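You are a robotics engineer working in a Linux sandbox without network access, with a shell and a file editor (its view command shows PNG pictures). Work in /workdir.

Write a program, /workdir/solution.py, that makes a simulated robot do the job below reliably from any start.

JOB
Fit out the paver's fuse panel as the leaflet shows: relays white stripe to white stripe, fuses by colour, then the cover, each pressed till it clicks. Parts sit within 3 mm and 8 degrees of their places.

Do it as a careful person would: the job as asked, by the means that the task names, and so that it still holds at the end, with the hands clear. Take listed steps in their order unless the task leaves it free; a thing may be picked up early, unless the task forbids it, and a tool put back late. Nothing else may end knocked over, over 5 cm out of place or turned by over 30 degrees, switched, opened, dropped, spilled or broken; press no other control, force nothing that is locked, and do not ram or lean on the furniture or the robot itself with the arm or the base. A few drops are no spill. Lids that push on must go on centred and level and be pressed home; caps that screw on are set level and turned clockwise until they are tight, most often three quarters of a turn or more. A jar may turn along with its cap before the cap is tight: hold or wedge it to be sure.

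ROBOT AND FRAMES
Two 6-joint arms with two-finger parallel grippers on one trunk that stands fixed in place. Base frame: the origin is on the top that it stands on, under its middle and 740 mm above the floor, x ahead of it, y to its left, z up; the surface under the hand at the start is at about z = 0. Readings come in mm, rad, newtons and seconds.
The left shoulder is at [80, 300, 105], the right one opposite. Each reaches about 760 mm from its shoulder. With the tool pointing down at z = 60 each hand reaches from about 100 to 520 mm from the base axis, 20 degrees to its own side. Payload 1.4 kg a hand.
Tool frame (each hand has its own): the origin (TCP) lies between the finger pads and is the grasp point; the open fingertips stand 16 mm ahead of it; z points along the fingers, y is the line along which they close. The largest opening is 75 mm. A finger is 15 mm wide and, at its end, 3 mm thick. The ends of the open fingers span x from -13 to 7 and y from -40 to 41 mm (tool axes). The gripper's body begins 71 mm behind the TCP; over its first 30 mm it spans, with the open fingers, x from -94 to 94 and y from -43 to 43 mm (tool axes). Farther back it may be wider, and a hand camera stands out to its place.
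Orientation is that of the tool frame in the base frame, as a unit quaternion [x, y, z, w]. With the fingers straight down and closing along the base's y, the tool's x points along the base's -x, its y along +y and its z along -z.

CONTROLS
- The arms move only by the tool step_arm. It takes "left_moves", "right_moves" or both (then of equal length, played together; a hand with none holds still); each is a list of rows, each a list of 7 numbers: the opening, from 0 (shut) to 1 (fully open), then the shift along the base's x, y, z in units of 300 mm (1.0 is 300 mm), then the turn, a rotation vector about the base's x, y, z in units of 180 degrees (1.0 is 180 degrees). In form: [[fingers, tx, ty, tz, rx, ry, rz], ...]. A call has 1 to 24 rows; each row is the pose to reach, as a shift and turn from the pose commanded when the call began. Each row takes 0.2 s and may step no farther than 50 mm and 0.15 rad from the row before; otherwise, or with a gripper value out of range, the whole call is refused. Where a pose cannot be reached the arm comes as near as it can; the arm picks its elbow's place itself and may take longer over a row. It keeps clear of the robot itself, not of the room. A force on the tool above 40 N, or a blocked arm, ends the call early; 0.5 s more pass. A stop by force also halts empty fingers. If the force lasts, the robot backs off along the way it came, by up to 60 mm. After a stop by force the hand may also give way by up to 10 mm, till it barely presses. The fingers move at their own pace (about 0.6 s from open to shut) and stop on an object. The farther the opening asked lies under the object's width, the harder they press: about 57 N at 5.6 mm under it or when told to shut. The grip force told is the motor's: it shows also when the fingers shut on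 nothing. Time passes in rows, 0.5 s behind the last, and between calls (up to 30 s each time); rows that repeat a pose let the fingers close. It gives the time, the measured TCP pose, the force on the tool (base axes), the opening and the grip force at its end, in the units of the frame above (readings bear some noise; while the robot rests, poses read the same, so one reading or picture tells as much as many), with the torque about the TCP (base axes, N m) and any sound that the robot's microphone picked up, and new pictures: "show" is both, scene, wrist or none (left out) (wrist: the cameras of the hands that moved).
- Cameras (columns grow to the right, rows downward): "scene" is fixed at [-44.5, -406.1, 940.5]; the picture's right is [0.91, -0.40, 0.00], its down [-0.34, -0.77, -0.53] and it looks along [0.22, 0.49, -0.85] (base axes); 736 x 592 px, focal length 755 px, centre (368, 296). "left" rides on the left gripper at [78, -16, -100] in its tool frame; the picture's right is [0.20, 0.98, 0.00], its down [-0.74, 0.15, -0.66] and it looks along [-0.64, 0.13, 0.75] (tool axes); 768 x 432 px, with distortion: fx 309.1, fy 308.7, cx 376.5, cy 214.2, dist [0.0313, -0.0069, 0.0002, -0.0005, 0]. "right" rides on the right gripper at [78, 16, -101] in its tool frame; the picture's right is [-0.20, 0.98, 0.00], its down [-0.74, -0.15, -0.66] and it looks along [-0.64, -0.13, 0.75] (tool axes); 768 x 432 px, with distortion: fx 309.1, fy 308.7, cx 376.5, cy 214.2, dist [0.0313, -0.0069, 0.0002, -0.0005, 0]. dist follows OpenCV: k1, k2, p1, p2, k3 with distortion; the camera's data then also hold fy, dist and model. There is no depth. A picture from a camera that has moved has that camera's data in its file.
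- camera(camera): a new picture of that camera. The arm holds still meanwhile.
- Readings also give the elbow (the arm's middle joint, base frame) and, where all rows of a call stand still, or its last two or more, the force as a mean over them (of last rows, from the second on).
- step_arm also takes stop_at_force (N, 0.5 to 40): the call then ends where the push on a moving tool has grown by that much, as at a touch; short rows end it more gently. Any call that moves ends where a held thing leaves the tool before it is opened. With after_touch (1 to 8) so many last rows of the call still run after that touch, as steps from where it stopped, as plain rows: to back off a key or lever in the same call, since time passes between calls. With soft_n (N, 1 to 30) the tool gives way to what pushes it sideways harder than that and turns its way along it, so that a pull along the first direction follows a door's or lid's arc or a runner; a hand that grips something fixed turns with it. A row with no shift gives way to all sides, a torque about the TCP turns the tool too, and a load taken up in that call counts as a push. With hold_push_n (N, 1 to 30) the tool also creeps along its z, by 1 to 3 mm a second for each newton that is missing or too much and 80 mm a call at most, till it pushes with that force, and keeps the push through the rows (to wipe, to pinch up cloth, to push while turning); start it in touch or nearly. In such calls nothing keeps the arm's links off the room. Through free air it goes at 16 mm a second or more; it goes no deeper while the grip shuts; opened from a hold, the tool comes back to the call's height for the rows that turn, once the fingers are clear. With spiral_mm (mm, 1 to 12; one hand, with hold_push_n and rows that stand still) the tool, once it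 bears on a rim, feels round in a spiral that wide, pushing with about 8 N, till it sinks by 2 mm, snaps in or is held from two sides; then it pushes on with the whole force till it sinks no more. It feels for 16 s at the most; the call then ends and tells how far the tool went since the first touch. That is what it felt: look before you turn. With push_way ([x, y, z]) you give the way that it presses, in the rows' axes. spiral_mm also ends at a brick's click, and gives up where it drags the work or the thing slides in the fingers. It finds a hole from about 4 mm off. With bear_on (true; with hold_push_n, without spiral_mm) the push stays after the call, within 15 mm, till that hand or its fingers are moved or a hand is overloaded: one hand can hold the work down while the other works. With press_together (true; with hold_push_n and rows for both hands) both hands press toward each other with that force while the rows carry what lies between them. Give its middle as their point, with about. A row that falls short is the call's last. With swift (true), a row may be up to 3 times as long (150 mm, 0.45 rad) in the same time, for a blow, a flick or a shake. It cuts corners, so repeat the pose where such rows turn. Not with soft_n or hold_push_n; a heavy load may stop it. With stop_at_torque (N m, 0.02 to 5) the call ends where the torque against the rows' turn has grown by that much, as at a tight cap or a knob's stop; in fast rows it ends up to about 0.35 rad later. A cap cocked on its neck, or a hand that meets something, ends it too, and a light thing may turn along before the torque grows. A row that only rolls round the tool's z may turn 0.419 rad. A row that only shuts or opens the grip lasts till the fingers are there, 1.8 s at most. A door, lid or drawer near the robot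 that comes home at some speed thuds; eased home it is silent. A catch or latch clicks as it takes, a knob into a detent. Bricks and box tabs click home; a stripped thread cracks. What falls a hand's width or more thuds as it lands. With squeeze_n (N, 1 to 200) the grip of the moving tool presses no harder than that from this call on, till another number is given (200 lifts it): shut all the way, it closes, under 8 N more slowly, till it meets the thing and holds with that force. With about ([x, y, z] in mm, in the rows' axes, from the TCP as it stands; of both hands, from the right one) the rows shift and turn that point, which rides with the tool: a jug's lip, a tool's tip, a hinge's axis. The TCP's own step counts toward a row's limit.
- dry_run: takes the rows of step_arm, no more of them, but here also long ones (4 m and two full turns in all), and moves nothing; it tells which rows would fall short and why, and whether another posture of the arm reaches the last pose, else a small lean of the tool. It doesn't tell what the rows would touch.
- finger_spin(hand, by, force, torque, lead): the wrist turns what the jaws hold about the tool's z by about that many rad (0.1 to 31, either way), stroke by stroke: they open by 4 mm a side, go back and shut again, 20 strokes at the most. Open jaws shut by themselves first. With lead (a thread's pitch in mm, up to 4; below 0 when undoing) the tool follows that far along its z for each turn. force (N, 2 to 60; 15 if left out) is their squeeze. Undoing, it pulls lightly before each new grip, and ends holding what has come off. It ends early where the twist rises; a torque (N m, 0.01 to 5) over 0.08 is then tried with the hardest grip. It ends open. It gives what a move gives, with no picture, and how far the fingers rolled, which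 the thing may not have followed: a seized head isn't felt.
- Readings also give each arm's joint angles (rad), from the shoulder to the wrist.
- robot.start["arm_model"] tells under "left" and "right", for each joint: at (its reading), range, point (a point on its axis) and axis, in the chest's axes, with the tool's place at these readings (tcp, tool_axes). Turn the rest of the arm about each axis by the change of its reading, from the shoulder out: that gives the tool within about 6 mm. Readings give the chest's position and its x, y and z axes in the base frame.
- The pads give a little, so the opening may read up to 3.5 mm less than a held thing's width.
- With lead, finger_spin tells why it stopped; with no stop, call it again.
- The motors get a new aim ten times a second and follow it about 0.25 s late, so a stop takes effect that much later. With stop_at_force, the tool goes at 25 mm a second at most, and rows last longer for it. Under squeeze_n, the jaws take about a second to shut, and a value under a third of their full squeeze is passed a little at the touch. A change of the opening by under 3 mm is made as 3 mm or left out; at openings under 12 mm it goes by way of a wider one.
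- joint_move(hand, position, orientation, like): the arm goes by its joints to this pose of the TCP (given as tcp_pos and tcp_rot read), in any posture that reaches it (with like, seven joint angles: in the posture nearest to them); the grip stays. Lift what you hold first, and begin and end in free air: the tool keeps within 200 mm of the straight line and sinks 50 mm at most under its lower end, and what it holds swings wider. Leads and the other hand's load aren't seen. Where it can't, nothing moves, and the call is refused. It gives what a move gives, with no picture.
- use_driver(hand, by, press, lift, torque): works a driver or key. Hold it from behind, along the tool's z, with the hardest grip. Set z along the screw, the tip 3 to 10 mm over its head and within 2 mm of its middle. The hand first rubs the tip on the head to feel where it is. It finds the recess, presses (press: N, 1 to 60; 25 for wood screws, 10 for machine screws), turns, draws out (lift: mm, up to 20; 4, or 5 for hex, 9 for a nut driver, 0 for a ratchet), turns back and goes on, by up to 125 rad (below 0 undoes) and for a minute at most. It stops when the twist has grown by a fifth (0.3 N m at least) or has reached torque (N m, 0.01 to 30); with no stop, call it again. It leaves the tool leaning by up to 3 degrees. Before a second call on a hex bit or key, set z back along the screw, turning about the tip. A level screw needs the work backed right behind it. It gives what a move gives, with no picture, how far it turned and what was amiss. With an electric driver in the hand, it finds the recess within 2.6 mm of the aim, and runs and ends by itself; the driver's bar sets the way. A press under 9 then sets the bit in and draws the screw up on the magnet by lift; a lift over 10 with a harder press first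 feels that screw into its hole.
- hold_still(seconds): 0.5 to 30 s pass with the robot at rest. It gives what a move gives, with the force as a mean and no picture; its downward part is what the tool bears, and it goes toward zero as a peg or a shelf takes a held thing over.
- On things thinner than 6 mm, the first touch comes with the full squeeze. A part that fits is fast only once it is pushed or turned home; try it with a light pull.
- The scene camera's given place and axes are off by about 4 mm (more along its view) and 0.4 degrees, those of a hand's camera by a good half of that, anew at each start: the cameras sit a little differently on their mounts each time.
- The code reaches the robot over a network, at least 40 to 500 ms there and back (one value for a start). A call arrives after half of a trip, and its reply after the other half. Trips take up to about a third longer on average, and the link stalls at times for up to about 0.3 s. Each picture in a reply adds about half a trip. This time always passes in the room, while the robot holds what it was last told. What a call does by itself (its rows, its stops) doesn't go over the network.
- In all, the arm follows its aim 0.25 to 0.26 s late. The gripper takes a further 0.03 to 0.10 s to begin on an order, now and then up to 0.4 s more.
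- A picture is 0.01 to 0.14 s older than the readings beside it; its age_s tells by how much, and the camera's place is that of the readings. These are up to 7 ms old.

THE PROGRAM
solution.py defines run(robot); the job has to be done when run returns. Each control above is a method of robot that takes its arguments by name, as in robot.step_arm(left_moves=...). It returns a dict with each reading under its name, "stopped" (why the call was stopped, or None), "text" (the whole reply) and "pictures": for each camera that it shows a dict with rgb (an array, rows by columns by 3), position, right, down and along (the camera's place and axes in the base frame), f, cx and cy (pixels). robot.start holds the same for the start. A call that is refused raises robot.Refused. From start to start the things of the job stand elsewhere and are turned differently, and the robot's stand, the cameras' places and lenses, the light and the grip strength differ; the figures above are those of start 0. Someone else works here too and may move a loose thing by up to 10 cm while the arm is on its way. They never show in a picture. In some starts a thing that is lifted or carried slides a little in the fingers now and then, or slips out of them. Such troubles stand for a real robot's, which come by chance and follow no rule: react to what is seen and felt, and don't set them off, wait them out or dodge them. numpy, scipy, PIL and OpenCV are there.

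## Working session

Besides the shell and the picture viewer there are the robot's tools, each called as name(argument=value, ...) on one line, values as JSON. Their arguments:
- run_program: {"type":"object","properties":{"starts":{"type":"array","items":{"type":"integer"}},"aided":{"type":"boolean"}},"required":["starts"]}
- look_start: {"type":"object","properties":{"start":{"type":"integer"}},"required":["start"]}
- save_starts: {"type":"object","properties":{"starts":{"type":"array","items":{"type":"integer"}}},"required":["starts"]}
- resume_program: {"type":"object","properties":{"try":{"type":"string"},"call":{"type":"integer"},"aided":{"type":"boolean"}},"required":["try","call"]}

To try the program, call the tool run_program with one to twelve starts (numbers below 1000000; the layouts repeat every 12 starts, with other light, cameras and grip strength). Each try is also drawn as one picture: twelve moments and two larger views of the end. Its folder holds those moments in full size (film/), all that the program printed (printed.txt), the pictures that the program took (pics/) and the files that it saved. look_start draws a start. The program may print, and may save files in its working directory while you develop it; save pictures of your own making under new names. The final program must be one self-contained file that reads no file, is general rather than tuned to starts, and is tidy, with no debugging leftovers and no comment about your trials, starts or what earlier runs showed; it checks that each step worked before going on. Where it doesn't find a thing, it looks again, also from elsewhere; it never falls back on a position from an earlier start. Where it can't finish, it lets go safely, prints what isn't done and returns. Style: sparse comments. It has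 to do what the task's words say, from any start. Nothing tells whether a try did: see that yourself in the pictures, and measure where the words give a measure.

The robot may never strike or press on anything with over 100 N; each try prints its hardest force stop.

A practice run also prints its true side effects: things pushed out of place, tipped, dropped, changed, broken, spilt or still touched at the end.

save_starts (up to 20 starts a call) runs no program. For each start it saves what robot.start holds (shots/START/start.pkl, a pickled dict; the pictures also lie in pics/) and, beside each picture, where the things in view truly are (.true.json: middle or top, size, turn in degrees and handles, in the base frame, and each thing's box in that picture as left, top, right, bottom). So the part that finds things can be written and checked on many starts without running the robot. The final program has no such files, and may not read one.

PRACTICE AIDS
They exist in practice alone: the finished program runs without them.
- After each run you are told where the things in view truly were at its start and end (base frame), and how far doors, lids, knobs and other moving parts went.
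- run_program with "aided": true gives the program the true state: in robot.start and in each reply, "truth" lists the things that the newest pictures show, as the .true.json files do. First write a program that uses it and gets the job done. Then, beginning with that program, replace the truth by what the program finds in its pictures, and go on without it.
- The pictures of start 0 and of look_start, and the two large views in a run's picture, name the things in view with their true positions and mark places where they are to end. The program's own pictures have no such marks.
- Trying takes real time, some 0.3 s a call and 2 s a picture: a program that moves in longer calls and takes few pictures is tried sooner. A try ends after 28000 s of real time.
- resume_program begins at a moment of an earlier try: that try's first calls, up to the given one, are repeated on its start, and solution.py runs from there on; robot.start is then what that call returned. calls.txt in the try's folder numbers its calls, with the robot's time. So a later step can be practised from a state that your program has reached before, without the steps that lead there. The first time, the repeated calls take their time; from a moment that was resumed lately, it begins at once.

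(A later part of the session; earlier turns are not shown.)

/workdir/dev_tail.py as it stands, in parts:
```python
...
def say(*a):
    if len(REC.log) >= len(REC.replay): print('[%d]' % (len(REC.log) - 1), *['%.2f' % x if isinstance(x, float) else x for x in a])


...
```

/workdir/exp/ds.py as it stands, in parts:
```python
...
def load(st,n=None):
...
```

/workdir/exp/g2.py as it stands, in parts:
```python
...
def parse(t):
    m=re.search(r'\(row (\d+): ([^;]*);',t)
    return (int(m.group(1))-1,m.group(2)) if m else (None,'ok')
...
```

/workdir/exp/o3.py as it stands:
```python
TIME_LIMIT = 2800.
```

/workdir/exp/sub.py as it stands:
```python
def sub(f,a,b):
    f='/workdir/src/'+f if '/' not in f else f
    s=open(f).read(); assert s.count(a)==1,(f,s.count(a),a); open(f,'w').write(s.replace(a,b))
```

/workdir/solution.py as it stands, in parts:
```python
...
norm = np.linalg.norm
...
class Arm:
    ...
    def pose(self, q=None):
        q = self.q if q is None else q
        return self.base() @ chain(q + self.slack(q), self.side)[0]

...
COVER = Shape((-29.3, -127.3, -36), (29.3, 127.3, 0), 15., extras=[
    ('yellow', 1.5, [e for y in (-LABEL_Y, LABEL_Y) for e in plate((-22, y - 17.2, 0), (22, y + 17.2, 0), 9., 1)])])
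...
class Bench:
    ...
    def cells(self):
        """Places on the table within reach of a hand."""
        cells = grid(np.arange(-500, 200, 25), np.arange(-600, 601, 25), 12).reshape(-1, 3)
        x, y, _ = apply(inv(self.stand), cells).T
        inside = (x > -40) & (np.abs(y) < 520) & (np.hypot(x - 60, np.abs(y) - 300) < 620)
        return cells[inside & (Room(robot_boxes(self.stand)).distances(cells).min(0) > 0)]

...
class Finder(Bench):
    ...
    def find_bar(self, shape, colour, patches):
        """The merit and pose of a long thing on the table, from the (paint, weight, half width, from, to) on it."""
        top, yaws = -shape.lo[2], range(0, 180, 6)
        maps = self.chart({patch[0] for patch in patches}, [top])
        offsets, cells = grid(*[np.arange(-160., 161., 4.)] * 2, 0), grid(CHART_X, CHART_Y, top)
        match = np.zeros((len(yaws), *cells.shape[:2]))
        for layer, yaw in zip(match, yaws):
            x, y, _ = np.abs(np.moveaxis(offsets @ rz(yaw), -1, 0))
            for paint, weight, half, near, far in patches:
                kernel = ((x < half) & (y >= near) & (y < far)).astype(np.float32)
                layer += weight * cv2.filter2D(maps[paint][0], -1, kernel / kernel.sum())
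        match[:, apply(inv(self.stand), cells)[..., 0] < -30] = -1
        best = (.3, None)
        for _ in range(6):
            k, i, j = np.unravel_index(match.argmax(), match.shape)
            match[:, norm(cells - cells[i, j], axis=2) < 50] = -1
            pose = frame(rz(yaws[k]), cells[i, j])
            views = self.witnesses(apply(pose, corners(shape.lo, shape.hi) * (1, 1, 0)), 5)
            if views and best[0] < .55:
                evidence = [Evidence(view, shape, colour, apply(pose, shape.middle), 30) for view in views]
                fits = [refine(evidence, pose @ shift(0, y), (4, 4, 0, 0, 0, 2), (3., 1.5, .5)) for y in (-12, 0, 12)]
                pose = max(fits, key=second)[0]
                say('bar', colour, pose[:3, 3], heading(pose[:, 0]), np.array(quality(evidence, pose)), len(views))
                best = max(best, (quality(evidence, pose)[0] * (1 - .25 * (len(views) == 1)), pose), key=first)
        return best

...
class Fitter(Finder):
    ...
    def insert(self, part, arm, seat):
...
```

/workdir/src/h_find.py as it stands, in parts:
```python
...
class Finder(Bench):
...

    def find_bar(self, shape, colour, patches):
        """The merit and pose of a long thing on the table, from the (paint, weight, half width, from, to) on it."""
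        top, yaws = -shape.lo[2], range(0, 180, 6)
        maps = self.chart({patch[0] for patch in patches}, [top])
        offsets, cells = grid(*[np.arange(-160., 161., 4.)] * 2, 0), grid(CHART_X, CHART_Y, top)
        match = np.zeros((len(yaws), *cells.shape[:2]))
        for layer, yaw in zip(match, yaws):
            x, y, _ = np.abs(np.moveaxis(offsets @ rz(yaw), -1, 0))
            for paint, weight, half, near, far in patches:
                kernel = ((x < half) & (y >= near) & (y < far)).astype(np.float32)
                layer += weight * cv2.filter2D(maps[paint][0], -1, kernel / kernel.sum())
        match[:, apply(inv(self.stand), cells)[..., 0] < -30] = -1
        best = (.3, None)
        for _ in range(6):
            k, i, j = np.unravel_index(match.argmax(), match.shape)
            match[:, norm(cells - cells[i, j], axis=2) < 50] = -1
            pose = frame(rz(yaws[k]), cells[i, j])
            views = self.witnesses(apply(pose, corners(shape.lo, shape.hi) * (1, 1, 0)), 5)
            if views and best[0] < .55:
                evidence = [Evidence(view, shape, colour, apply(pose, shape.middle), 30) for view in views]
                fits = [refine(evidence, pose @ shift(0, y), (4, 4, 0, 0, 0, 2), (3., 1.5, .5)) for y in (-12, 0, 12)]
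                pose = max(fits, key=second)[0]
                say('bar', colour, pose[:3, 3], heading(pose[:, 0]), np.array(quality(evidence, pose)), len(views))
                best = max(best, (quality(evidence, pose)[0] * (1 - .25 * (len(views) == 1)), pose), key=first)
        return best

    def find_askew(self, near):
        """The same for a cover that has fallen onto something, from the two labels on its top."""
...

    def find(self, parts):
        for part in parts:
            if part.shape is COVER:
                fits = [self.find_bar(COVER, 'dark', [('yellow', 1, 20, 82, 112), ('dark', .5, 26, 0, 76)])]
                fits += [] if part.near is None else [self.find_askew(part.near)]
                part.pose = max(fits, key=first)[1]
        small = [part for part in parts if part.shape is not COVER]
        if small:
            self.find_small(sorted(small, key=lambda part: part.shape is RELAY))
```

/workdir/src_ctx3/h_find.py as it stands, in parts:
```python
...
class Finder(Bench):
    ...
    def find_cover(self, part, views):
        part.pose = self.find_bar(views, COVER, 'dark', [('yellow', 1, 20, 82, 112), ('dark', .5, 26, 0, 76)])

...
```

```bash
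cd /workdir; cat src/j_work.py; cat build.py; cat dev_tail.py; cat exp/o7.py; cat exp/rp.py
```

```text
# ---------------------------------------------------------------- the work

# Heights over its seat at which a part meets the panel, and under which it has entered.
MOUTH = {FUSE: 12.4, RELAY: 9.5, COVER: 8.}
ENTERED = {FUSE: 7.8, RELAY: 7., COVER: 4.5}
PUSHES = {FUSE: (4, 8, 11, 14, 17, 20, 23, 26), RELAY: (5, 10, 15, 19, 23, 27, 31), COVER: (4, 9, 13, 17, 21, 25, 29)}
FEELS = [(0, 0), (0, 0), (0, 1.2), (0, -1.2), (1.2, 0), (-1.2, 0)]
PIVOT_LEAD = 10.
DRAG_FORCE = 1.8
TIME_LIMIT = 5000.


def over_panel(point):
    return Room(PANEL).distances(point[None] * (1, 1, 0)).min() < 0


class Fitter(Finder):
    """Carries out the steps, and checks each of them."""

    def holder(self, part):
        return next((arm for arm in self.arms if arm.part is part), None)

    def search(self, part):
        """Looks for a part round where it was last known, then all over the table."""
        self.views = []
        for distance in (200, 240, 280) if part.near is not None else ():
            with contextlib.suppress(Trouble):
                self.close_up(part.near, distance)
            if len(self.views) > 1:
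                self.find([part])
            if part.pose is not None:
                return
        self.survey()
        self.find([part])
        if part.pose is None:
            raise Trouble('it is nowhere to be seen')

    def recheck(self, part, view):
        """Updates the pose of a part that should lie where it did; gives how far it has changed."""
        shape, before = part.shape, part.pose
        evidence = [Evidence(view, shape, part.colour, part.middle(), 25)]
        odd, turn = apart(shape, before, nearest_rest(shape, before)) > 1, 200 / shape.radius
        ranges = [spaced(6, 3), spaced(6, 3), [0], [0], [0], spaced(2.1 * turn, turn)]
        spread = (1.5, 1.5, odd, 2 * odd, 2 * odd, turn / 3)
        pose, _ = fit_near(evidence, before, shape.middle, np.eye(3), ranges, spread)
        earlier, part.surprise = part.surprise, []
        if earlier and norm(apply(pose, shape.middle) - part.middle()) < 6:
            pose = way_round(evidence + earlier, pose, 0.)
        outline, filled, shown = quality(evidence, pose)
        say('recheck', part.name, apart(shape, before, pose), np.array([outline, filled, shown]), audit(part, pose))
        note(fit=(part.name, pose), before=before)
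        sought, part.near = part.near is not None and norm(part.near - part.middle()) < 6, None
        change = apart(shape, before, pose)
        painted = outline * min(1., filled / .4) > (.25 if sought else .5) and not (odd and change > 6)
        glaring = outline > (.4 if sought else .6) and change < 4
        if shown > .25 and not painted and not glaring:
            part.near, part.pose = part.middle(), None
            if sought:
                raise Trouble('it shows too badly from there')
            return np.inf
        part.place(pose if shown > .25 else before)
        change = apart(shape, before, part.pose)
        part.surprise = evidence if change > 6 else []
        return change

    def held_evidence(self, arm):
        part, view, hand = arm.part, copy.copy(self.look(arm)), arm.pose()
        view.blind = np.zeros_like(view.blind)
        view.hide(apply(hand, hand_pieces(0)[2]), 2)
        note(hand=hand, before=part.held)
        return [Evidence(view, part.shape, part.colour, apply(hand @ part.held, part.shape.middle), 40)]

    def measure(self, arm, trust):
        """Finds out how a part lies between the fingers."""
        part = arm.part
        if abs(part.held[1, 2]) > .9 and part.shape is FUSE:
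            part.held = shift(0, part.held[1, 2] * (arm.width + .7) / 2 - part.held[1, 3]) @ part.held
        elif not -4 < arm.width - span(part.shape, part.held) < 3:
            raise Trouble('it has slipped')
        held, found = fit_held(self.held_evidence(arm), arm.pose(), part.held, PINCH, trust)
        say('measure', part.name, apart(part.shape, part.held, held), 'lean %.0f' % lean(held), held[:3, 3].round(1), float(found), audit(part, arm.pose() @ held))
        note(fit=(part.name, arm.pose() @ held))
        if found < .35 or arm.width < 3.5:
            raise Trouble('it has slipped')
        part.held = held

    def unmoved(self, arm):
        """Whether the held part lies in the fingers as it did; if not, it is measured anew, off the dark panel."""
        part = arm.part
        held, found = track_held(self.held_evidence(arm), arm.pose(), part.held)
        say('track', part.name, apart(part.shape, part.held, held), 'lean %.0f' % lean(held), held[:3, 3].round(1), float(found), audit(part, arm.pose() @ held))
        note(fit=(part.name, arm.pose() @ held))
        if arm.width > 3.5 and found > .42 and apart(part.shape, part.held, held) < 1.3 + part.shape.radius / 100:
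            part.held = held
            return True
        if over_panel(arm.pose()[:3, 3]):
            arm.slide(raised(arm.pose(), max(0., 110 - arm.pose()[2, 3])), 10.)
            arm.slide(shift(-80) @ arm.pose(), hold=3)
        self.measure(arm, .7)
        return False

    def hover(self, arm, T, show='wrist'):
        self.travel(arm, arm.solve(raised(T, HOVER), 1.))
        with contextlib.suppress(Trouble):
            arm.reset()
        say('  reset', arm.aim - arm.q)
        arm.send([], 1, show)

    def carry(self, arm, T):
        """Brings the held part over a pose of the tool; tells whether it has stayed as it was in the fingers."""
        self.hover(arm, T)
        return self.unmoved(arm)

    def descend(self, arm, T, heights, tip=FINGERTIPS, **options):
        for height in heights:
            goal = raised(T, height)
            arm.slide(goal, 8.)
            short, push = apply(arm.pose(), tip)[2] - apply(goal, tip)[2], arm.force[2]
            if short > 12 or (short > 6 and push > 7) or (height > 5 and push > 12):
                raise Trouble('something is in the way')
            arm.settle(goal, tip, **options)
            say('  down', height, gap(arm.pose() @ shift(*tip), goal @ shift(*tip)) * [1, 1, 1, 57, 57, 57])

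    def rise(self, arm, **options):
        arm.slide(raised(arm.pose(), HOVER), 10., **options)

    def release(self, arm, pose, spare):
        part = arm.part
        part.pose, part.held, arm.part = pose, None, None
        arm.grip(min(arm.width + spare, 75.))
        self.rise(arm)

    def take(self, part, arm, goal):
        grip, opening = goal
        arm.opening = opening / 75
        self.hover(arm, part.pose @ grip.tool)
        if self.recheck(part, self.look(arm)) > 6:
            return
        T = part.pose @ grip.tool
        self.descend(arm, T, (26, 13), within=1.2, tries=2)
        self.descend(arm, T, (0,), within=1., tries=3)
        off = np.clip(apply(inv(arm.pose()) @ T, PAD) - PAD, -6, 6) * (1, 0, 1)
        arm.grip(0, 6)
        say('gripped', arm.width, grip.span)
        rolled = part.shape is FUSE and abs(arm.width - 2 * FUSE.half[1]) < 1.3
        if not rolled and not -(15 if grip.span > 30 and part.shape is FUSE else 4) < arm.width - grip.span < 2.5:
            part.near, part.pose = part.middle(), None
            arm.grip(opening)
            raise Trouble('the fingers missed it')
        part.pose, part.held, arm.part = None, shift(*off) @ grip.held, part
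        self.rise(arm, hold=3, show='wrist')
        self.measure(arm, .5)

    def drag(self, part, arm, goal):
        touch, way = goal
        arm.opening = 0.
        self.hover(arm, part.pose @ touch)
        if self.recheck(part, self.look(arm)) > 6:
            return
        T = part.pose @ touch
        self.descend(arm, T, (20, 6), within=1.5, tries=2)
        part.dragged_from.append(part.middle())
        part.near, part.pose = part.middle() + way, None
        part.failures.append((arm, T))
        pressed = raised(T, -max(5., DRAG_FORCE * arm.softness(apply(T, FINGERTIPS))))
        arm.slide(pressed, 3., hold=2)
        say('  touched', gap(arm.pose(), T), float(pressed[2, 3] - T[2, 3]))
        arm.follow([shift(*share * way) @ pressed for share in np.linspace(0, 1, 13)[1:]])
        say('  dragged', gap(arm.pose(), T), way, arm.force)
        self.rise(arm)

    def lower(self, part, arm, T):
        self.descend(arm, T, (16, 4), apply(part.held, part.shape.middle), within=2., tries=1)
        arm.slide(raised(T, -1.5), 2.)

    def set_down(self, part, arm, pose):
        if self.carry(arm, pose @ inv(part.held)):
            self.lower(part, arm, pose @ inv(part.held))
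            self.release(arm, nearest_rest(part.shape, arm.pose() @ part.held), 16)

    def pivot(self, part, arm, y):
        """Lets a loosely held fuse swing down; the soft arm has to lead its path to get the push."""
        if self.carry(arm, shift(PIVOT_GAP) @ pivot_path(part.held, y)[0]):
            path, tips = pivot_path(part.held, y), apply(part.held, (0, 0, FUSE.bottom))
            self.descend(arm, shift(PIVOT_GAP) @ path[0], (12, 0), tips, within=1.5, tries=2)
            arm.grip(0, squeeze=2)
            arm.follow([shift(x) @ path[0] for x in np.linspace(PIVOT_GAP, -PIVOT_LEAD, 5)[1:]]
                       + [shift(-PIVOT_LEAD) @ T for T in path[1:]])
            say('  pivoted', gap(arm.pose(), path[-1]) * [1, 1, 1, 57, 57, 57], arm.reply[arm.name + '_finger_force'])
            arm.grip(0)
            part.held = pivoted(part.held)
            arm.slide(shift(6, 0, HOVER) @ arm.pose(), 10., hold=3, show='wrist')
            self.measure(arm, .25)

    def bear_down(self, arm, T, tip, forces, entered=np.inf):
        """Pushes harder and harder till there is a click; gives the heights over T at the touch and at the end."""
        def miss():
            return apply(arm.pose(), tip) - apply(T, tip)

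        clicks, heights = arm.clicks, []
        with contextlib.suppress(Trouble):
            for force in forces:
                arm.push(T, tip, force, hold=2)
                say('  push', force, gap(arm.pose() @ shift(*tip), T @ shift(*tip)) * [1, 1, 1, 57, 57, 57], arm.reply.get('heard'))
                heights.append(miss()[2])
                blocked = len(heights) > 2 and heights[-1] > entered
                if arm.clicks > clicks or blocked or heights[-1] < -7 or norm(miss()[:2]) > 11:
                    break
        arm.push(T, tip, 1., hold=2)
        return (heights + [miss()[2]])[0], miss()[2]

    def insert(self, part, arm, seat):
        shape, mouth = part.shape, MOUTH[part.shape]
        if not self.carry(arm, seat @ inv(part.held)):
            return

        def line_up(heights, **options):
            T, tip = shift(*feel) @ seat @ inv(part.held), apply(part.held, (0, 0, shape.bottom))
            self.descend(arm, T, heights, tip, lever=max(50., 1.6 * shape.radius), **options)
            return T, tip

        for attempt, feel in enumerate(FEELS):
            line_up((mouth + 5,) if attempt else (mouth + 18, mouth + 5), within=1.5, tries=2)
            arm.send([], 2, 'wrist')
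            if not self.unmoved(arm):
                return
            T, tip = line_up((mouth + 2.5,), within=.55, tries=12)
            clicks = arm.clicks
            arm.slide(raised(T, mouth - 3), 2.)
            touch, height = self.bear_down(arm, T, tip, PUSHES[shape], ENTERED[shape] + 2.5 * (attempt % 2))
            part.fitted = arm.clicks > clicks
            say('inserted', part.fitted, float(touch), gap(arm.pose() @ part.held, seat) * [1, 1, 1, 57, 57, 57])
            if part.fitted or -7 < height < ENTERED[shape] - 1:
                self.release(arm, seat if part.fitted else raised(seat, max(height, 0)), 17 if shape is COVER else 8)
                return None if part.fitted else self.press(part, arm, T, seat)
            # Where the part met the panel tells its distance from the camera better than a picture does.
            sight = unit(apply(part.held, shape.middle) - arm.eye()[:3, 3])
            early = touch - mouth - np.clip(touch - mouth, -.7, .7)
            part.held = shift(*sight * np.clip(early, -3, 2)) @ part.held
            arm.slide(raised(arm.pose(), 8), 4.)
        raise Trouble('it will not go in')

    def press(self, part, arm, T, seat):
        """Presses a part that has entered its place home with the shut fingers."""
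        top, clicks = frame(T[:3, :3], seat[:3, 3]) @ shift(*-FINGERTIPS), arm.clicks
        arm.grip(0)
        self.descend(arm, top, (MOUTH[part.shape] + 3,), within=.8, tries=6)
        arm.slide(raised(top, part.pose[2, 3] - seat[2, 3] - 1), 3.)
        self.bear_down(arm, top, FINGERTIPS, (4, 9, 14, 19, 23, 27, 30))
        part.fitted = arm.clicks > clicks
        say('pressed', part.fitted, gap(arm.pose(), top))
        self.rise(arm)
        if not part.fitted:
            raise Trouble('it did not click')
        part.pose = seat

    def put_away(self, arm):
        """Gets rid of a held part on a free spot, where it can be looked for; it may meet the table early."""
        part = arm.part
        for _ in range(3):
            step = Plan(self, part).anywhere(arm) if arm.part else NO_WAY
            if step.kind:
                part.failures.append((arm, step.tool))
                with contextlib.suppress(Trouble):
                    self.hover(arm, step.tool, None)
                    with contextlib.suppress(Trouble):
                        self.lower(part, arm, step.tool)
                    part.near = apply(arm.pose() @ part.held, part.shape.middle)
                    self.release(arm, None, 16)

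    def recover(self, arm, trouble):
        """Finds out whether a hand still has its part, and gets it into free air."""
        part = arm.part
        if part:
            with contextlib.suppress(Trouble):
                arm.grip(0)
            if arm.width < 3.5:
                below = arm.pose()[:3, 3] * (1, 1, 0)
                part.near, part.held, arm.part = below + BLOCK_TOP * UP * over_panel(below), None, None
        if arm.pose()[2, 3] < (130 if part and part.shape is COVER else 100):
            with contextlib.suppress(Trouble):
                self.rise(arm)
        if arm.part and 'slipped' in str(trouble):
            self.put_away(arm)

    def work_on(self, part):
        """Takes step after step with one part, till it is fitted or has given trouble too often."""
        troubles = 0
        for count in range(24):
            if part.fitted or troubles > 2 or max(arm.reply['time_s'] for arm in self.arms) > TIME_LIMIT:
                break
            step = NO_WAY
            try:
                if part.pose is None and part.held is None:
                    self.search(part)
                step = Plan(self, part).next_step(self.holder(part))
                if step.kind is None:
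                    part.near, part.pose = part.near if part.pose is None else part.middle(), None
                    raise Trouble('there is no way to bring it to its place')
                say('==', part.name, step.kind, step.arm.name, float(step.cost), step.tool[:3, 3].round(), 'tilt %.0f' % angle(step.tool[:3, 2], -UP), 't=%d' % step.arm.reply['time_s'])
                getattr(self, step.kind)(part, step.arm, step.goal)
                if count > 10:
                    part.failures.append((step.arm, step.tool))
            except Trouble as trouble:
                print(f'{part.name}: {trouble}')
                troubles += .3 if isinstance(trouble, Barred) else 1
                if step.kind:
                    part.failures.append((step.arm, step.tool))
                    self.recover(step.arm, trouble)
        if self.holder(part):
            self.put_away(self.holder(part))

    def seen_in_place(self, part, view):
        """Whether a picture shows a part in its seat; None where it does not show the seat."""
        top = apply(part.pose, part.shape.inside * (1, 1, 0))
        if not self.clarity(view, top).all():
            return None
        paint = view.sample(view.project(top), paint_masks(view)[part.colour]().astype(np.float32)).mean()
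        outline = quality([Evidence(view, part.shape, part.colour, part.middle())], part.pose)[0]
        say('  look over', part.name, float(outline), float(paint))
        return outline > .22 or paint > (.9 if part.colour == 'grey' else .38)

    def look_over(self):
        """Checks by eye that the parts which have clicked home are all there."""
        self.views = []
        for part in [part for part in self.parts if part.fitted]:
            signs = [self.seen_in_place(part, view) for view in self.views]
            for _ in range(3):
                if not any(signs):
                    with contextlib.suppress(Trouble):
                        self.close_up(part.pose[:3, 3], 170)
                        signs.append(self.seen_in_place(part, self.views[-1]))
            if not any(signs) and signs.count(False) > 1:
                print(f'{part.name}: it is not in its place')
                part.fitted, part.pose, part.near = False, None, None

    def do_job(self):
        self.locate_panel()
        self.survey()
        self.find_fixtures()
        self.find(self.parts)
        say('found', [(part.name[:3], part.pose is not None and audit(part, part.pose)) for part in self.parts])
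        missing = [part for part in self.parts if part.pose is None]
        if missing:
            self.survey()
            self.find(missing)
        relays, fuses, cover = ([part for part in self.parts if part.shape is shape] for shape in (RELAY, FUSE, COVER))
        for part in relays * 3 + fuses * 3:
            self.work_on(part)
        self.look_over()
        for part in relays + fuses:
            self.work_on(part)
        if all(part.fitted for part in relays + fuses):
            for part in cover * 3:
                self.work_on(part)


def run(robot):
    fitter = Fitter(robot)
    fitter.parts = ([Part(RELAY, *place) for place in zip(SOCKET_COLOURS, SOCKET_Y)]
                    + [Part(FUSE, *place) for place in zip(SLOT_COLOURS, SLOT_Y)] + [Part(COVER, 'dark')])
    note(fitter=watch(fitter))
    try:
        fitter.do_job()
    except Trouble as trouble:
        print(trouble)
    for arm in fitter.arms:
        with contextlib.suppress(Trouble):
            fitter.park(arm)
    missing = [part.name for part in fitter.parts if not part.fitted]
    print('Not fitted: ' + ', '.join(missing) if missing else 'The panel is fitted out.')
import sys,glob
# usage: build.py final | dev [extra.py ...] [run:start:call]
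mode=sys.argv[1]; extra=[a for a in sys.argv[2:] if a.endswith('.py')]; res=[a for a in sys.argv[2:] if ':' in a]
s=''.join(open(f).read() for f in sorted(glob.glob('/workdir/src/*.py')))+''.join('\n'+open(f).read() for f in extra)
if mode=='final':
    s=''.join(l for l in s.splitlines(True) if not l.strip().startswith(('say(','note(')))
else:
    s+=open('/workdir/dev_tail.py').read()
    if res:
        n,st,c=res[0].split(':'); s=s.replace('RESUME = None',"RESUME = ('/workdir/runs/%03d_start%s/log.pkl', %s)"%(int(n),st,c))
open('/workdir/solution.py','w').write(s)
print(len(s.splitlines()),'lines')


# ================================================================ development recorder
import pickle, traceback, os, sys, time


class Recorder:
    def __init__(s, robot, replay=None):
        s.r, s.log, s.Refused = robot, [], robot.Refused
        s.replay = replay or []
        s.start = s.rec('start', {}, s.unpack(s.replay[0]) if s.replay else robot.start)

    @staticmethod
    def unpack(d):
        r = {k: v for k, v in d.items() if k not in ('pics', 'call', 'notes', 'refused')}
        r['pictures'] = {c: dict(p, rgb=cv2.imdecode(p['rgb'], 1)[:, :, ::-1].copy()) for c, p in d['pics'].items()}
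        return r

    def rec(s, name, kw, r):
        d = {k: v for k, v in r.items() if k != 'pictures'}
        d['pics'] = {c: {k: (v if k != 'rgb' else cv2.imencode('.png', v[:, :, ::-1])[1]) for k, v in p.items()}
                     for c, p in (r.get('pictures') or {}).items()}
        d['call'] = (name, kw); d['notes'] = {}; d['wall'] = time.time(); d['cpu'] = time.process_time()
        s.log.append(d)
        return r

    def __getattr__(s, name):
        def call(**kw):
            if len(s.log) < len(s.replay):
                d = s.replay[len(s.log)]
                if d['call'][0] != name: print('REPLAY DIVERGES', len(s.log), name, d['call'][0])
                if 'refused' in d:
                    s.log.append(d); raise s.Refused(d['refused'])
                return s.rec(name, kw, s.unpack(d))
            try:
                r = getattr(s.r, name)(**kw)
            except s.Refused as e:
                s.rec(name, kw, {'refused': str(e)}); print('REFUSED', len(s.log) - 1, name, e)
                raise
            if r.get('stopped'): print('  [%d] STOPPED' % len(s.log), r['stopped'])
            return s.rec(name, kw, r)
        return call


def note(**kw):
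    REC.log[-1]['notes'].update(kw)


def say(*a):
    if len(REC.log) >= len(REC.replay): print('[%d]' % (len(REC.log) - 1), *['%.2f' % x if isinstance(x, float) else x for x in a])


def watch(f):
    global FITTER
    FITTER = f


def audit(part, pose):
    truth = REC.log[-1].get('truth')
    if not truth: return ''
    guess = inv(FITTER.stand)
    known = [shift(330, y, 0) for y in (150, 50, 0, -50)] + [frame(rz(-45 * s), (410, 155 * s, 0)) for s in (1, -1)]
    W = min(known, key=lambda T: norm(T[:3, 3] - guess[:3, 3]))
    c = apply(W @ pose, (0, 0, part.shape.bottom / 2))
    ts = [t for t in truth if t['name'].endswith(part.name)]
    if not ts: return 'unseen'
    t = min(ts, key=lambda t: norm(t['centre'] - c))
    return 'err %s tilt %.0f/%s' % (((c - t['centre']) @ W[:3, :3]).round(1), angle(pose[:3, 2], UP), t.get('tilt'))


np.set_printoptions(precision=2, suppress=True, linewidth=170)
_run = run
RESUME = None
TAIL = 1


def run(robot):
    global REC
    real_out = sys.stdout
    sys.stdout = open('say.txt', 'w')
    replay = None
    if RESUME:
        replay = pickle.load(open(RESUME[0], 'rb'))[:RESUME[1] + 1]
    REC = Recorder(robot, replay)
    try:
        _run(REC)
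    except BaseException:
        traceback.print_exc(file=sys.stdout)
    finally:
        pickle.dump(REC.log, open('log.pkl', 'wb'))
        sys.stdout.close(); sys.stdout = real_out
        print(''.join(open('say.txt').readlines()[-TAIL:])[-200 * TAIL:])
        print('calls', len(REC.log), 'pics', sum(len(d['pics']) for d in REC.log), 'cpu %.0f' % time.process_time())
TIME_LIMIT = 3200.
_go = Bench.go


def go(self, arm, q, margin, **options):
    part = arm.part
    if not hasattr(self, 'to_drop') and self.parts:
        self.drop_rng = np.random.default_rng(int(self.robot.start['pictures']['scene']['rgb'].sum()))
        self.to_drop = DROPS(self.parts, self.drop_rng)
    if part and part in self.to_drop and over_panel(arm.pose(q)[:3, 3]) and not over_panel(arm.pose()[:3, 3]):
        path = route(arm, q, self.room(arm), margin)
        if path:
            self.to_drop.remove(part)
            far = self.drop_rng.uniform(0, 190 if part.shape is COVER else 70)
            k = next(k for k, p in enumerate(path) if norm((arm.pose(p) - arm.pose(q))[:2, 3]) <= far)
            arm.send(arm.lead(path[:k + 1]), wary=True, hold=0)
            say('DROP', part.name, apply(arm.pose() @ part.held, part.shape.middle).round(), (arm.pose() @ part.held)[:3, 1])
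            with contextlib.suppress(Trouble):
                arm.grip(min(arm.width + 16, 75))
            arm.send([], 2, 'both')
            raise Trouble('dropped on purpose')
    return _go(self, arm, q, margin, **options)


Bench.go = go
DROPS = lambda parts, rng: [parts[-1], parts[rng.integers(3)], *(parts[k] for k in rng.choice(np.arange(3, 9), 2, False))]
# python exp/rp.py solution run:start:call out.pkl : replays a log offline and saves the fitter's state
import sys,pickle,numpy as np
G={}; exec(open(sys.argv[1]).read(),G)
n,st,call=sys.argv[2].split(':')
import glob
log=pickle.load(open(glob.glob('runs/%03d_start%s/log.pkl'%(int(n),st))[0],'rb'))[:int(call)+1]
class Done(BaseException): pass
class Fake:
    class Refused(Exception): pass
    def __getattr__(s,n):
        def f(**k): raise Done
        return f
G['REC']=G['Recorder'](Fake(),log)
try: G['_run'](G['REC'])
except Done: pass
b=G['FITTER']
arms=[{k:v for k,v in a.__dict__.items() if k not in('robot','part','reply')} for a in b.arms]
views=[{k:(v if k!='arm' else v.name) for k,v in w.__dict__.items() if k in('rgb','pose','q','blind','screens','arm','K','dist','read','f','fy','cx','cy')} for w in b.views]
pickle.dump(dict(stand=b.stand,fixtures=b.fixtures,unseen=b.unseen,poses=[p.pose for p in b.parts],arms=arms),open(sys.argv[3],'wb'))
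print([(p.name,p.fitted,None if p.pose is None else p.pose[:3].round(2)) for p in b.parts][4])
```

```bash
cd /workdir; ls runs | grep -E "^03[0-4]"; grep -h -E "bar dark|askew|DROP" runs/034_*/say.txt | head -90; grep -h "bar dark" runs/033_*/say.txt | head -40; cat exp/o8.py
```

```text
030_start168
030_start169
030_start170
030_start172
030_start173
030_start174
030_start176
030_start178
030_start179
030_start189
031_start170
032_start122
032_start170
032_start182
032_start194
032_start206
032_start218
032_start230
032_start242
033_start190
033_start191
033_start193
033_start195
033_start196
033_start197
033_start199
033_start200
033_start201
033_start254
034_start120
034_start121
034_start123
034_start125
034_start127
034_start128
034_start129
034_start130
[96] bar dark [-92.21 285.73  36.  ] 97.67 [0.77 0.72 0.71] 5
[109] DROP cover [12. 78. 84.] [-0.38  0.93 -0.02]
[117] bar dark [41.46 57.18 36.  ] 57.49 [0.2  0.75 0.89] 2
[117] bar dark [-17.27  25.29  36.  ] 57.66 [0.33 0.5  0.43] 1
[117] bar dark [12.61 -5.43 36.  ] 78.23 [0.18 0.62 0.93] 1
[117] bar dark [ 43.34 -50.54  36.  ] 124.29 [0.05 0.84 0.93] 1
[117] bar dark [77.47 96.9  36.  ] 29.61 [0.14 0.42 0.86] 1
[117] bar dark [-25.85 -86.92  36.  ] 120.80 [0.06 0.59 0.62] 2
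[119] bar dark [39.25 53.84 36.  ] 59.40 [0.19 0.75 0.81] 2
[119] bar dark [-19.11   3.62  36.  ] 16.95 [0.11 0.88 0.68] 3
[119] bar dark [ 37.77 -29.57  36.  ] 91.41 [0.09 0.81 0.84] 2
[119] bar dark [-118.18   38.63   36.  ] 139.63 [0.1  0.3  0.29] 3
[119] bar dark [74.94 44.78 36.  ] 34.96 [0.11 0.74 1.  ] 2
[119] bar dark [ 35.27 -48.5   36.  ] 123.47 [0.04 0.86 0.83] 3
[119] askew [ 5.3  71.15 71.42] [-0.01 -0.01  1.  ] [0.91 0.72 0.74] 3 1211
[119] askew [ 5.31 71.16 71.44] [-0.01 -0.01  1.  ] [0.91 0.72 0.74] 3 1211
[119] askew [ 5.33 71.15 71.45] [-0.01 -0.01  1.  ] [0.91 0.71 0.74] 3 1211
[119] askew [ 5.32 71.15 71.44] [-0.01 -0.01  1.  ] [0.91 0.72 0.74] 3 1211
[88] bar dark [ 56.72 339.95  36.  ] 147.32 [0.71 0.58 0.75] 5
[103] DROP cover [-3. -3. 90.] [-0.01  1.   -0.01]
[111] bar dark [116.16 -15.01  36.  ] 6.46 [0.67 1.   0.8 ] 2
[128] bar dark [119.2  -20.91  36.  ] 6.56 [0.58 1.   0.92] 2
[149] bar dark [31.81 55.32 36.  ] 164.83 [0.12 0.97 0.81] 2
[149] bar dark [  3.18 -12.14  36.  ] -0.08 [0.3  0.83 0.63] 2
[149] bar dark [45.42  7.46 36.  ] 81.21 [0.04 0.83 1.  ] 1
[149] bar dark [ 3.05 10.83 36.  ] -0.37 [0.34 0.83 0.65] 2
[149] bar dark [82.19 56.82 36.  ] 9.48 [0.38 0.89 0.79] 2
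[171] DROP cover [73. 27. 53.] [-0.14  0.99  0.07]
[179] bar dark [82.3  36.65 36.  ] -178.25 [0.33 1.   0.82] 2
[179] bar dark [82.28 29.94 36.  ] 1.28 [0.36 1.   0.83] 2
[179] bar dark [48.28 -3.86 36.  ] 158.54 [0.11 1.   1.  ] 2
[179] bar dark [52.51 24.34 36.  ] 155.95 [0.13 0.88 0.93] 2
[179] bar dark [-3.19 -9.16 36.  ] -0.12 [0.42 0.9  0.61] 2
[179] bar dark [80.48 29.03 36.  ] 3.01 [0.35 1.   0.82] 2
[263] bar dark [78.33 34.46 36.  ] -176.26 [0.24 1.   0.47] 5
[263] bar dark [77.58 19.71 36.  ] 4.49 [0.21 1.   0.66] 5
[263] bar dark [ 29.76 -42.01  36.  ] 155.93 [0.1  0.97 0.71] 5
[263] bar dark [  1.43 -42.09  36.  ] -0.26 [0.24 0.91 0.61] 5
[263] bar dark [80.91 36.81 36.  ] 1.97 [0.27 1.   0.53] 5
[263] bar dark [ 0.95 33.21 36.  ] 1.39 [0.24 0.85 0.47] 5
[333] bar dark [-2.88 39.22 36.  ] -0.10 [0.27 0.74 0.61] 4
[333] bar dark [81.67 38.04 36.  ] -179.77 [0.29 0.92 0.66] 4
[333] bar dark [78.87 34.8  36.  ] 2.24 [0.36 0.89 0.54] 5
[333] bar dark [42.83 16.91 36.  ] 20.41 [0.13 0.78 0.47] 5
[333] bar dark [ 3.95 -1.11 36.  ] 0.13 [0.25 0.85 0.59] 5
[333] bar dark [ 33.3  -60.25  36.  ] 87.41 [0.08 0.67 0.55] 5
[390] bar dark [ 40.97 -29.03  36.  ] 171.39 [0.17 0.8  0.72] 2
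[390] bar dark [21.81 -5.51 36.  ] 1.23 [0.26 1.   0.64] 2
[390] bar dark [ 22.23 -26.06  36.  ] 1.09 [0.27 1.   0.64] 2
[390] bar dark [-3.08 44.99 36.  ] 0.48 [0.33 1.   0.48] 2
[390] bar dark [-92.4  -74.68  36.  ] 82.21 [0.06 0.51 0.51] 2
[390] bar dark [-2.96  5.98 36.  ] -179.71 [0.36 1.   0.64] 2
[456] bar dark [79.13 54.77 36.  ] 179.68 [0.15 0.9  0.68] 5
[456] bar dark [ 79.49 -30.3   36.  ] 0.31 [0.25 0.83 0.94] 3
[456] bar dark [78.72 13.75 36.  ] 0.36 [0.27 0.99 0.71] 5
[456] bar dark [-13.91  42.76  36.  ] 10.42 [0.17 0.85 0.71] 5
[456] bar dark [ 42.24 102.47  36.  ] 97.91 [0.07 0.84 0.72] 5
[456] bar dark [ -2.7  -43.38  36.  ] 0.67 [0.27 0.93 0.86] 5
[88] bar dark [ 46.05 267.24  36.  ] 89.02 [0.82 0.65 0.83] 5
[141] DROP cover [-99. 126.  70.] [-0.85  0.53 -0.  ]
[149] bar dark [-139.88  134.29   36.  ] 34.51 [0.44 0.73 0.71] 2
[149] bar dark [-31.03 -29.11  36.  ] 32.70 [0.21 0.64 0.41] 2
[149] bar dark [ -6.64 112.74  36.  ] 125.91 [0.15 0.51 0.43] 2
[149] bar dark [-28.65 -16.62  36.  ] 36.72 [0.23 0.7  0.38] 2
[149] bar dark [ 1.41 62.71 36.  ] 103.24 [0.06 0.56 0.38] 2
[149] bar dark [-36.08 145.22  36.  ] 158.05 [0.1  0.41 0.81] 2
[149] askew [-142.87  134.95   40.33] [-0.06  0.01  1.  ] [0.99 0.65 0.71] 2 98
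[149] askew [-142.86  134.95   40.32] [-0.06  0.01  1.  ] [0.99 0.65 0.71] 2 98
[149] askew [-142.86  134.95   40.33] [-0.06  0.01  1.  ] [0.99 0.65 0.71] 2 98
[149] askew [-142.86  134.95   40.32] [-0.06  0.01  1.  ] [0.99 0.65 0.71] 2 98
[162] DROP cover [-52.  68.  79.] [-0.25  0.97 -0.02]
[170] bar dark [-35.86  64.94  36.  ] 28.10 [0.14 0.97 0.93] 2
[170] bar dark [-97.27  71.72  36.  ] -1.71 [0.37 1.   0.65] 2
[170] bar dark [-97.67  60.38  36.  ] -1.95 [0.41 1.   0.58] 2
[170] bar dark [ 3.4  29.79 36.  ] 0.13 [0.39 0.93 0.68] 2
[170] bar dark [-30.74  94.57  36.  ] 39.69 [0.07 0.93 1.  ] 2
[170] bar dark [-55.55  12.03  36.  ] 83.69 [0.11 0.9  0.62] 2
[233] bar dark [-3.2  25.01 36.  ] -179.90 [0.33 1.   0.86] 1
[233] bar dark [-3.19 25.06 36.  ] -179.88 [0.28 1.   0.89] 2
[233] bar dark [14.92  2.6  36.  ] 0.09 [0.2  1.   0.96] 2
[233] bar dark [14.81 72.16 36.  ] 0.13 [0.16 0.91 0.97] 2
[233] bar dark [  34.18 -114.84   36.  ] 30.30 [0.11 1.   0.43] 1
[237] bar dark [-3.34 -0.54 36.  ] -179.81 [0.32 1.   0.8 ] 2
[237] bar dark [-3.25 25.   36.  ] -179.86 [0.27 1.   0.88] 3
[237] bar dark [ -4.31 -15.07  36.  ] 0.28 [0.31 1.   0.76] 3
[237] bar dark [  37.27 -128.83   36.  ] 31.61 [0.09 1.   0.36] 2
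[237] bar dark [14.73 72.31 36.  ] 0.10 [0.16 0.92 0.98] 3
[237] bar dark [-25.91  -7.66  36.  ] 0.06 [0.14 0.9  0.67] 3
[289] bar dark [  4.37 -42.73  36.  ] -4.87 [0.14 0.98 0.6 ] 5
[289] bar dark [-13.25  51.6   36.  ] 28.46 [0.15 0.99 0.61] 4
[90] bar dark [ 69.54 321.23  36.  ] 85.94 [0.86 0.63 0.73] 5
[96] bar dark [-72.3  286.05  36.  ] 86.96 [0.81 0.68 0.47] 5
[913] bar dark [-100.25  141.8    36.  ] -2.22 [0.92 0.71 0.8 ] 2
[94] bar dark [ 57.35 339.49  36.  ] 147.76 [0.83 0.54 0.96] 5
[90] bar dark [ 47.49 266.86  36.  ] 88.67 [0.81 0.62 0.69] 2
[98] bar dark [-41.96 293.52  36.  ] 114.72 [0.69 0.5  0.91] 3
[80] bar dark [128.73 293.49  36.  ] 17.61 [0.91 0.62 0.5 ] 5
[90] bar dark [ -7.88 331.64  36.  ] 39.70 [0.74 0.55 0.71] 4
[92] bar dark [-87.74 303.46  36.  ] 52.67 [0.7  0.63 0.69] 5
[80] bar dark [123.93 308.91  36.  ] -2.95 [0.77 0.59 0.8 ] 4
[88] bar dark [ 63.88 258.29  36.  ] 61.61 [0.94 0.78 0.59] 4
TIME_LIMIT = 900.
DROPS = lambda parts, rng: [parts[-1]] * 2


def cover_only(self):
    self.locate_panel()
    self.survey()
    self.find_fixtures()
    self.find(self.parts)
    for _ in range(3):
        self.work_on(self.parts[-1])


Fitter.do_job = cover_only
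```

```bash
cd /workdir; export OMP_NUM_THREADS=1 OPENBLAS_NUM_THREADS=1
cat > exp/mt.py <<'EOF'
# python exp/mt.py solution run:start:call : replays a log offline and prints the pattern match of each bar tried
import sys,pickle,numpy as np,glob
src=open(sys.argv[1]).read()
src=src.replace("            match[:, norm(cells - cells[i, j], axis=2) < 50] = -1\n","            mv = match.max(); match[:, norm(cells - cells[i, j], axis=2) < 50] = -1\n")
src=src.replace("say('bar', colour, pose[:3, 3]","print(len(REC.log)-1, 'bar', colour, 'match %.2f' % mv, pose[:3, 3]")
for spec in sys.argv[2:]:
    G={}; exec(src,G)
    n,st,call=spec.split(':')
    log=pickle.load(open(glob.glob('runs/%03d_start%s/log.pkl'%(int(n),st))[0],'rb'))[:int(call)+1]
    class Done(BaseException): pass
    class Fake:
        class Refused(Exception): pass
        def __getattr__(s,n):
            def f(**k): raise Done
            return f
    G['REC']=G['Recorder'](Fake(),log)
    G['say']=lambda *a: None
    print(spec)
    try: G['_run'](G['REC'])
    except Done: pass
    sys.stdout.flush()
EOF
cp solution.py /tmp/sol034.py
python - <<'EOF'
import glob
s=''.join(open(f).read() for f in sorted(glob.glob('/workdir/src_ctx12/*.py')))+'\n'+open('/workdir/exp/o3.py').read()+open('/workdir/dev_tail.py').read()
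open('/tmp/sol033.py','w').write(s)
EOF
(time python exp/mt.py /tmp/sol033.py 33:190:90 33:191:96 33:193:94 33:195:90 33:196:98 33:197:80 33:199:90 33:200:92 33:201:80 33:254:88 > /tmp/m33.txt 2>&1) &
(time timeout 560 python exp/mt.py /tmp/sol034.py 34:120:119 34:121:179 34:123:170 > /tmp/m34.txt 2>&1) &
wait; cat /tmp/m33.txt /tmp/m34.txt
```

```text
33:190:90
90 bar pale match 0.92 [-114.8  -175.04   18.  ] 0.05150905344397458 [0.86 0.99 0.62] 5
90 bar dark match 1.17 [ 69.54 321.23  36.  ] 85.94263287237952 [0.86 0.63 0.73] 5
33:191:96
96 bar pale match 0.84 [-114.98 -174.82   18.  ] 0.10089131198929537 [0.78 0.97 0.44] 5
96 bar dark match 1.08 [-72.3  286.05  36.  ] 86.9584216554455 [0.81 0.68 0.47] 5
33:193:94
94 bar pale match 0.95 [-114.84 -174.67   18.  ] 0.08648729957590823 [0.89 0.98 0.64] 5
94 bar dark match 1.02 [ 57.35 339.49  36.  ] 147.76308009881132 [0.83 0.54 0.96] 5
33:195:90
90 bar pale match 0.87 [-114.91 -174.79   18.  ] -0.10217914019188992 [0.8  1.   0.92] 5
90 bar dark match 1.00 [ 47.49 266.86  36.  ] 88.6659167216234 [0.81 0.62 0.69] 2
33:196:98
98 bar pale match 0.79 [-114.96 -175.28   18.  ] -0.1712983309905783 [0.64 0.97 0.92] 5
98 bar dark match 1.07 [-41.96 293.52  36.  ] 114.71909587678995 [0.69 0.5  0.91] 3
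33:197:80
80 bar pale match 0.95 [-115.04 -173.35   18.  ] -0.06497003795348132 [0.8  0.95 0.81] 5
80 bar dark match 1.41 [128.73 293.49  36.  ] 17.611958837054743 [0.91 0.62 0.5 ] 5
33:199:90
90 bar pale match 0.91 [-115.24 -174.8    18.  ] 0.12744474504080425 [0.84 0.98 0.68] 5
90 bar dark match 0.93 [ -7.88 331.64  36.  ] 39.695962681294816 [0.74 0.55 0.71] 4
33:200:92
92 bar pale match 0.91 [-115.21 -175.01   18.  ] 0.0925240659749653 [0.77 0.96 0.52] 5
92 bar dark match 0.92 [-87.74 303.46  36.  ] 52.669784410271944 [0.7  0.63 0.69] 5
33:201:80
80 bar pale match 0.95 [-115.31 -174.52   18.  ] -0.2523917004686497 [0.82 0.97 0.44] 5
80 bar dark match 1.16 [123.93 308.91  36.  ] -2.954985895669405 [0.77 0.59 0.8 ] 4
33:254:88
88 bar pale match 0.81 [-114.89 -174.9    18.  ] 0.11971301215411563 [0.66 0.86 0.56] 5
88 bar dark match 1.20 [ 63.88 258.29  36.  ] 61.612803408916214 [0.94 0.78 0.59] 4
34:120:119
96 bar pale match 0.87 [-115.53 -174.29   18.  ] 0.10465869202017586 [0.79 0.98 0.74] 5
96 bar dark match 0.82 [-92.21 285.73  36.  ] 97.67190027662826 [0.77 0.72 0.71] 5
cover: dropped on purpose
117 bar dark match 0.74 [41.46 57.18 36.  ] 57.488741728619054 [0.2  0.75 0.89] 2
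117 bar dark match 0.66 [-17.27  25.29  36.  ] 57.65871908592838 [0.33 0.5  0.43] 1
117 bar dark match 0.61 [12.61 -5.43 36.  ] 78.22855274715184 [0.18 0.62 0.93] 1
117 bar dark match 0.59 [ 43.34 -50.54  36.  ] 124.28812811142912 [0.05 0.84 0.93] 1
117 bar dark match 0.52 [77.47 96.9  36.  ] 29.60554610079899 [0.14 0.42 0.86] 1
117 bar dark match 0.51 [-25.85 -86.92  36.  ] 120.80104411854902 [0.06 0.59 0.62] 2
119 bar dark match 0.90 [39.25 53.84 36.  ] 59.40374623511974 [0.19 0.75 0.81] 2
119 bar dark match 0.66 [-19.11   3.62  36.  ] 16.952640880130538 [0.11 0.88 0.68] 3
119 bar dark match 0.58 [ 37.77 -29.57  36.  ] 91.41296737627476 [0.09 0.81 0.84] 2
119 bar dark match 0.57 [-118.18   38.63   36.  ] 139.63297800801047 [0.1  0.3  0.29] 3
119 bar dark match 0.53 [74.94 44.78 36.  ] 34.95702029581353 [0.11 0.74 1.  ] 2
119 bar dark match 0.50 [ 35.27 -48.5   36.  ] 123.47289075544276 [0.04 0.86 0.83] 3
34:121:179
88 bar pale match 0.89 [-115.36 -175.35   18.  ] -0.00647704016701074 [0.85 0.98 0.65] 5
88 bar dark match 0.82 [ 56.72 339.95  36.  ] 147.32462851127104 [0.71 0.58 0.75] 5
cover: dropped on purpose
111 bar dark match 0.49 [116.16 -15.01  36.  ] 6.463882921791923 [0.67 1.   0.8 ] 2
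cover: the left arm stopped: stopped in row 6 (left hand): the held thing left the tool; the commanded pose is now the measured one
128 bar dark match 0.49 [119.2  -20.91  36.  ] 6.562003029058631 [0.58 1.   0.92] 2
cover: the left arm stopped: stopped in row 9 (left hand): the held thing left the tool; the commanded pose is now the measured one
149 bar dark match 0.48 [31.81 55.32 36.  ] 164.82882234788212 [0.12 0.97 0.81] 2
149 bar dark match 0.46 [  3.18 -12.14  36.  ] -0.0826059164463565 [0.3  0.83 0.63] 2
149 bar dark match 0.46 [45.42  7.46 36.  ] 81.21000258533141 [0.04 0.83 1.  ] 1
149 bar dark match 0.45 [ 3.05 10.83 36.  ] -0.37149640770746073 [0.34 0.83 0.65] 2
149 bar dark match 0.44 [82.19 56.82 36.  ] 9.475000502175709 [0.38 0.89 0.79] 2
cover: dropped on purpose
179 bar dark match 0.51 [82.3  36.65 36.  ] -178.25455120547466 [0.33 1.   0.82] 2
179 bar dark match 0.49 [82.28 29.94 36.  ] 1.282583985429343 [0.36 1.   0.83] 2
179 bar dark match 0.48 [48.28 -3.86 36.  ] 158.54304878958118 [0.11 1.   1.  ] 2
179 bar dark match 0.46 [52.51 24.34 36.  ] 155.9532173127019 [0.13 0.88 0.93] 2
179 bar dark match 0.46 [-3.19 -9.16 36.  ] -0.12360650218346583 [0.42 0.9  0.61] 2
179 bar dark match 0.44 [80.48 29.03 36.  ] 3.0101004044580786 [0.35 1.   0.82] 2
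34:123:170
88 bar pale match 0.91 [-114.83 -175.01   18.  ] -0.0004791408348270793 [0.71 1.   0.9 ] 5
88 bar dark match 0.82 [ 46.05 267.24  36.  ] 89.02252269692892 [0.82 0.65 0.83] 5
cover: out of reach
cover: dropped on purpose
149 bar dark match 1.39 [-139.88  134.29   36.  ] 34.51252916563866 [0.44 0.73 0.71] 2
149 bar dark match 0.94 [-31.03 -29.11  36.  ] 32.70050454978179 [0.21 0.64 0.41] 2
149 bar dark match 0.77 [ -6.64 112.74  36.  ] 125.91407474735267 [0.15 0.51 0.43] 2
149 bar dark match 0.77 [-28.65 -16.62  36.  ] 36.71541214773318 [0.23 0.7  0.38] 2
149 bar dark match 0.73 [ 1.41 62.71 36.  ] 103.24473199315 [0.06 0.56 0.38] 2
149 bar dark match 0.66 [-36.08 145.22  36.  ] 158.04671934382432 [0.1  0.41 0.81] 2
cover: dropped on purpose
170 bar dark match 0.49 [-35.86  64.94  36.  ] 28.098330416922376 [0.14 0.97 0.93] 2
170 bar dark match 0.49 [-97.27  71.72  36.  ] -1.7116076615232305 [0.37 1.   0.65] 2
170 bar dark match 0.48 [-97.67  60.38  36.  ] -1.9471418106802723 [0.41 1.   0.58] 2
170 bar dark match 0.47 [ 3.4  29.79 36.  ] 0.13267868845737046 [0.39 0.93 0.68] 2
170 bar dark match 0.47 [-30.74  94.57  36.  ] 39.686181006891935 [0.07 0.93 1.  ] 2
170 bar dark match 0.46 [-55.55  12.03  36.  ] 83.69404335419709 [0.11 0.9  0.62] 2
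real	2m51.370s
user	2m37.879s
sys	0m10.651s

real	5m47.736s
user	5m29.592s
sys	0m17.668s
```

```bash
cd /workdir; cat exp/sub.py; python - <<'EOF'
import sys; sys.path.insert(0,'exp')
from sub import sub
sub('src/h_find.py',"def find_bar(self, shape, colour, patches):","def find_bar(self, shape, colour, patches, least=-1.):")
sub('src/h_find.py',"""            k, i, j = np.unravel_index(match.argmax(), match.shape)
""","""            k, i, j = np.unravel_index(match.argmax(), match.shape)
            if match[k, i, j] < least:
                break
""")
sub('src/h_find.py',"""    def find(self, parts):
        for part in parts:
            if part.shape is COVER:
                fits = [self.find_bar(COVER, 'dark', [('yellow', 1, 20, 82, 112), ('dark', .5, 26, 0, 76)])]
                fits += [] if part.near is None else [self.find_askew(part.near)]
                part.pose = max(fits, key=first)[1]
""","""    def find_cover(self, near):
        \"\"\"A cover that has been lost may lie on its back, so it has to show its labels.\"\"\"
        patches = [('yellow', 1, 20, 82, 112), ('dark', .5, 26, 0, 76)]
        if near is None:
            return self.find_bar(COVER, 'dark', patches)[1]
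        return max(self.find_bar(COVER, 'dark', patches, .56), self.find_askew(near), key=first)[1]

    def find(self, parts):
        for part in parts:
            if part.shape is COVER:
                part.pose = self.find_cover(part.near)
""")
EOF
python build.py final; python exp/lint.py; awk 'length>120' solution.py | head; python -c "import ast;ast.parse(open('solution.py').read())"; cp solution.py exp/final_v2.py; rm -rf src_ctx13; cp -r src src_ctx13
```

```text
def sub(f,a,b):
    f='/workdir/src/'+f if '/' not in f else f
    s=open(f).read(); assert s.count(a)==1,(f,s.count(a),a); open(f,'w').write(s.replace(a,b))
2173 lines
unused local find_bar layer
unused local find_bar layer
2173 lines
```

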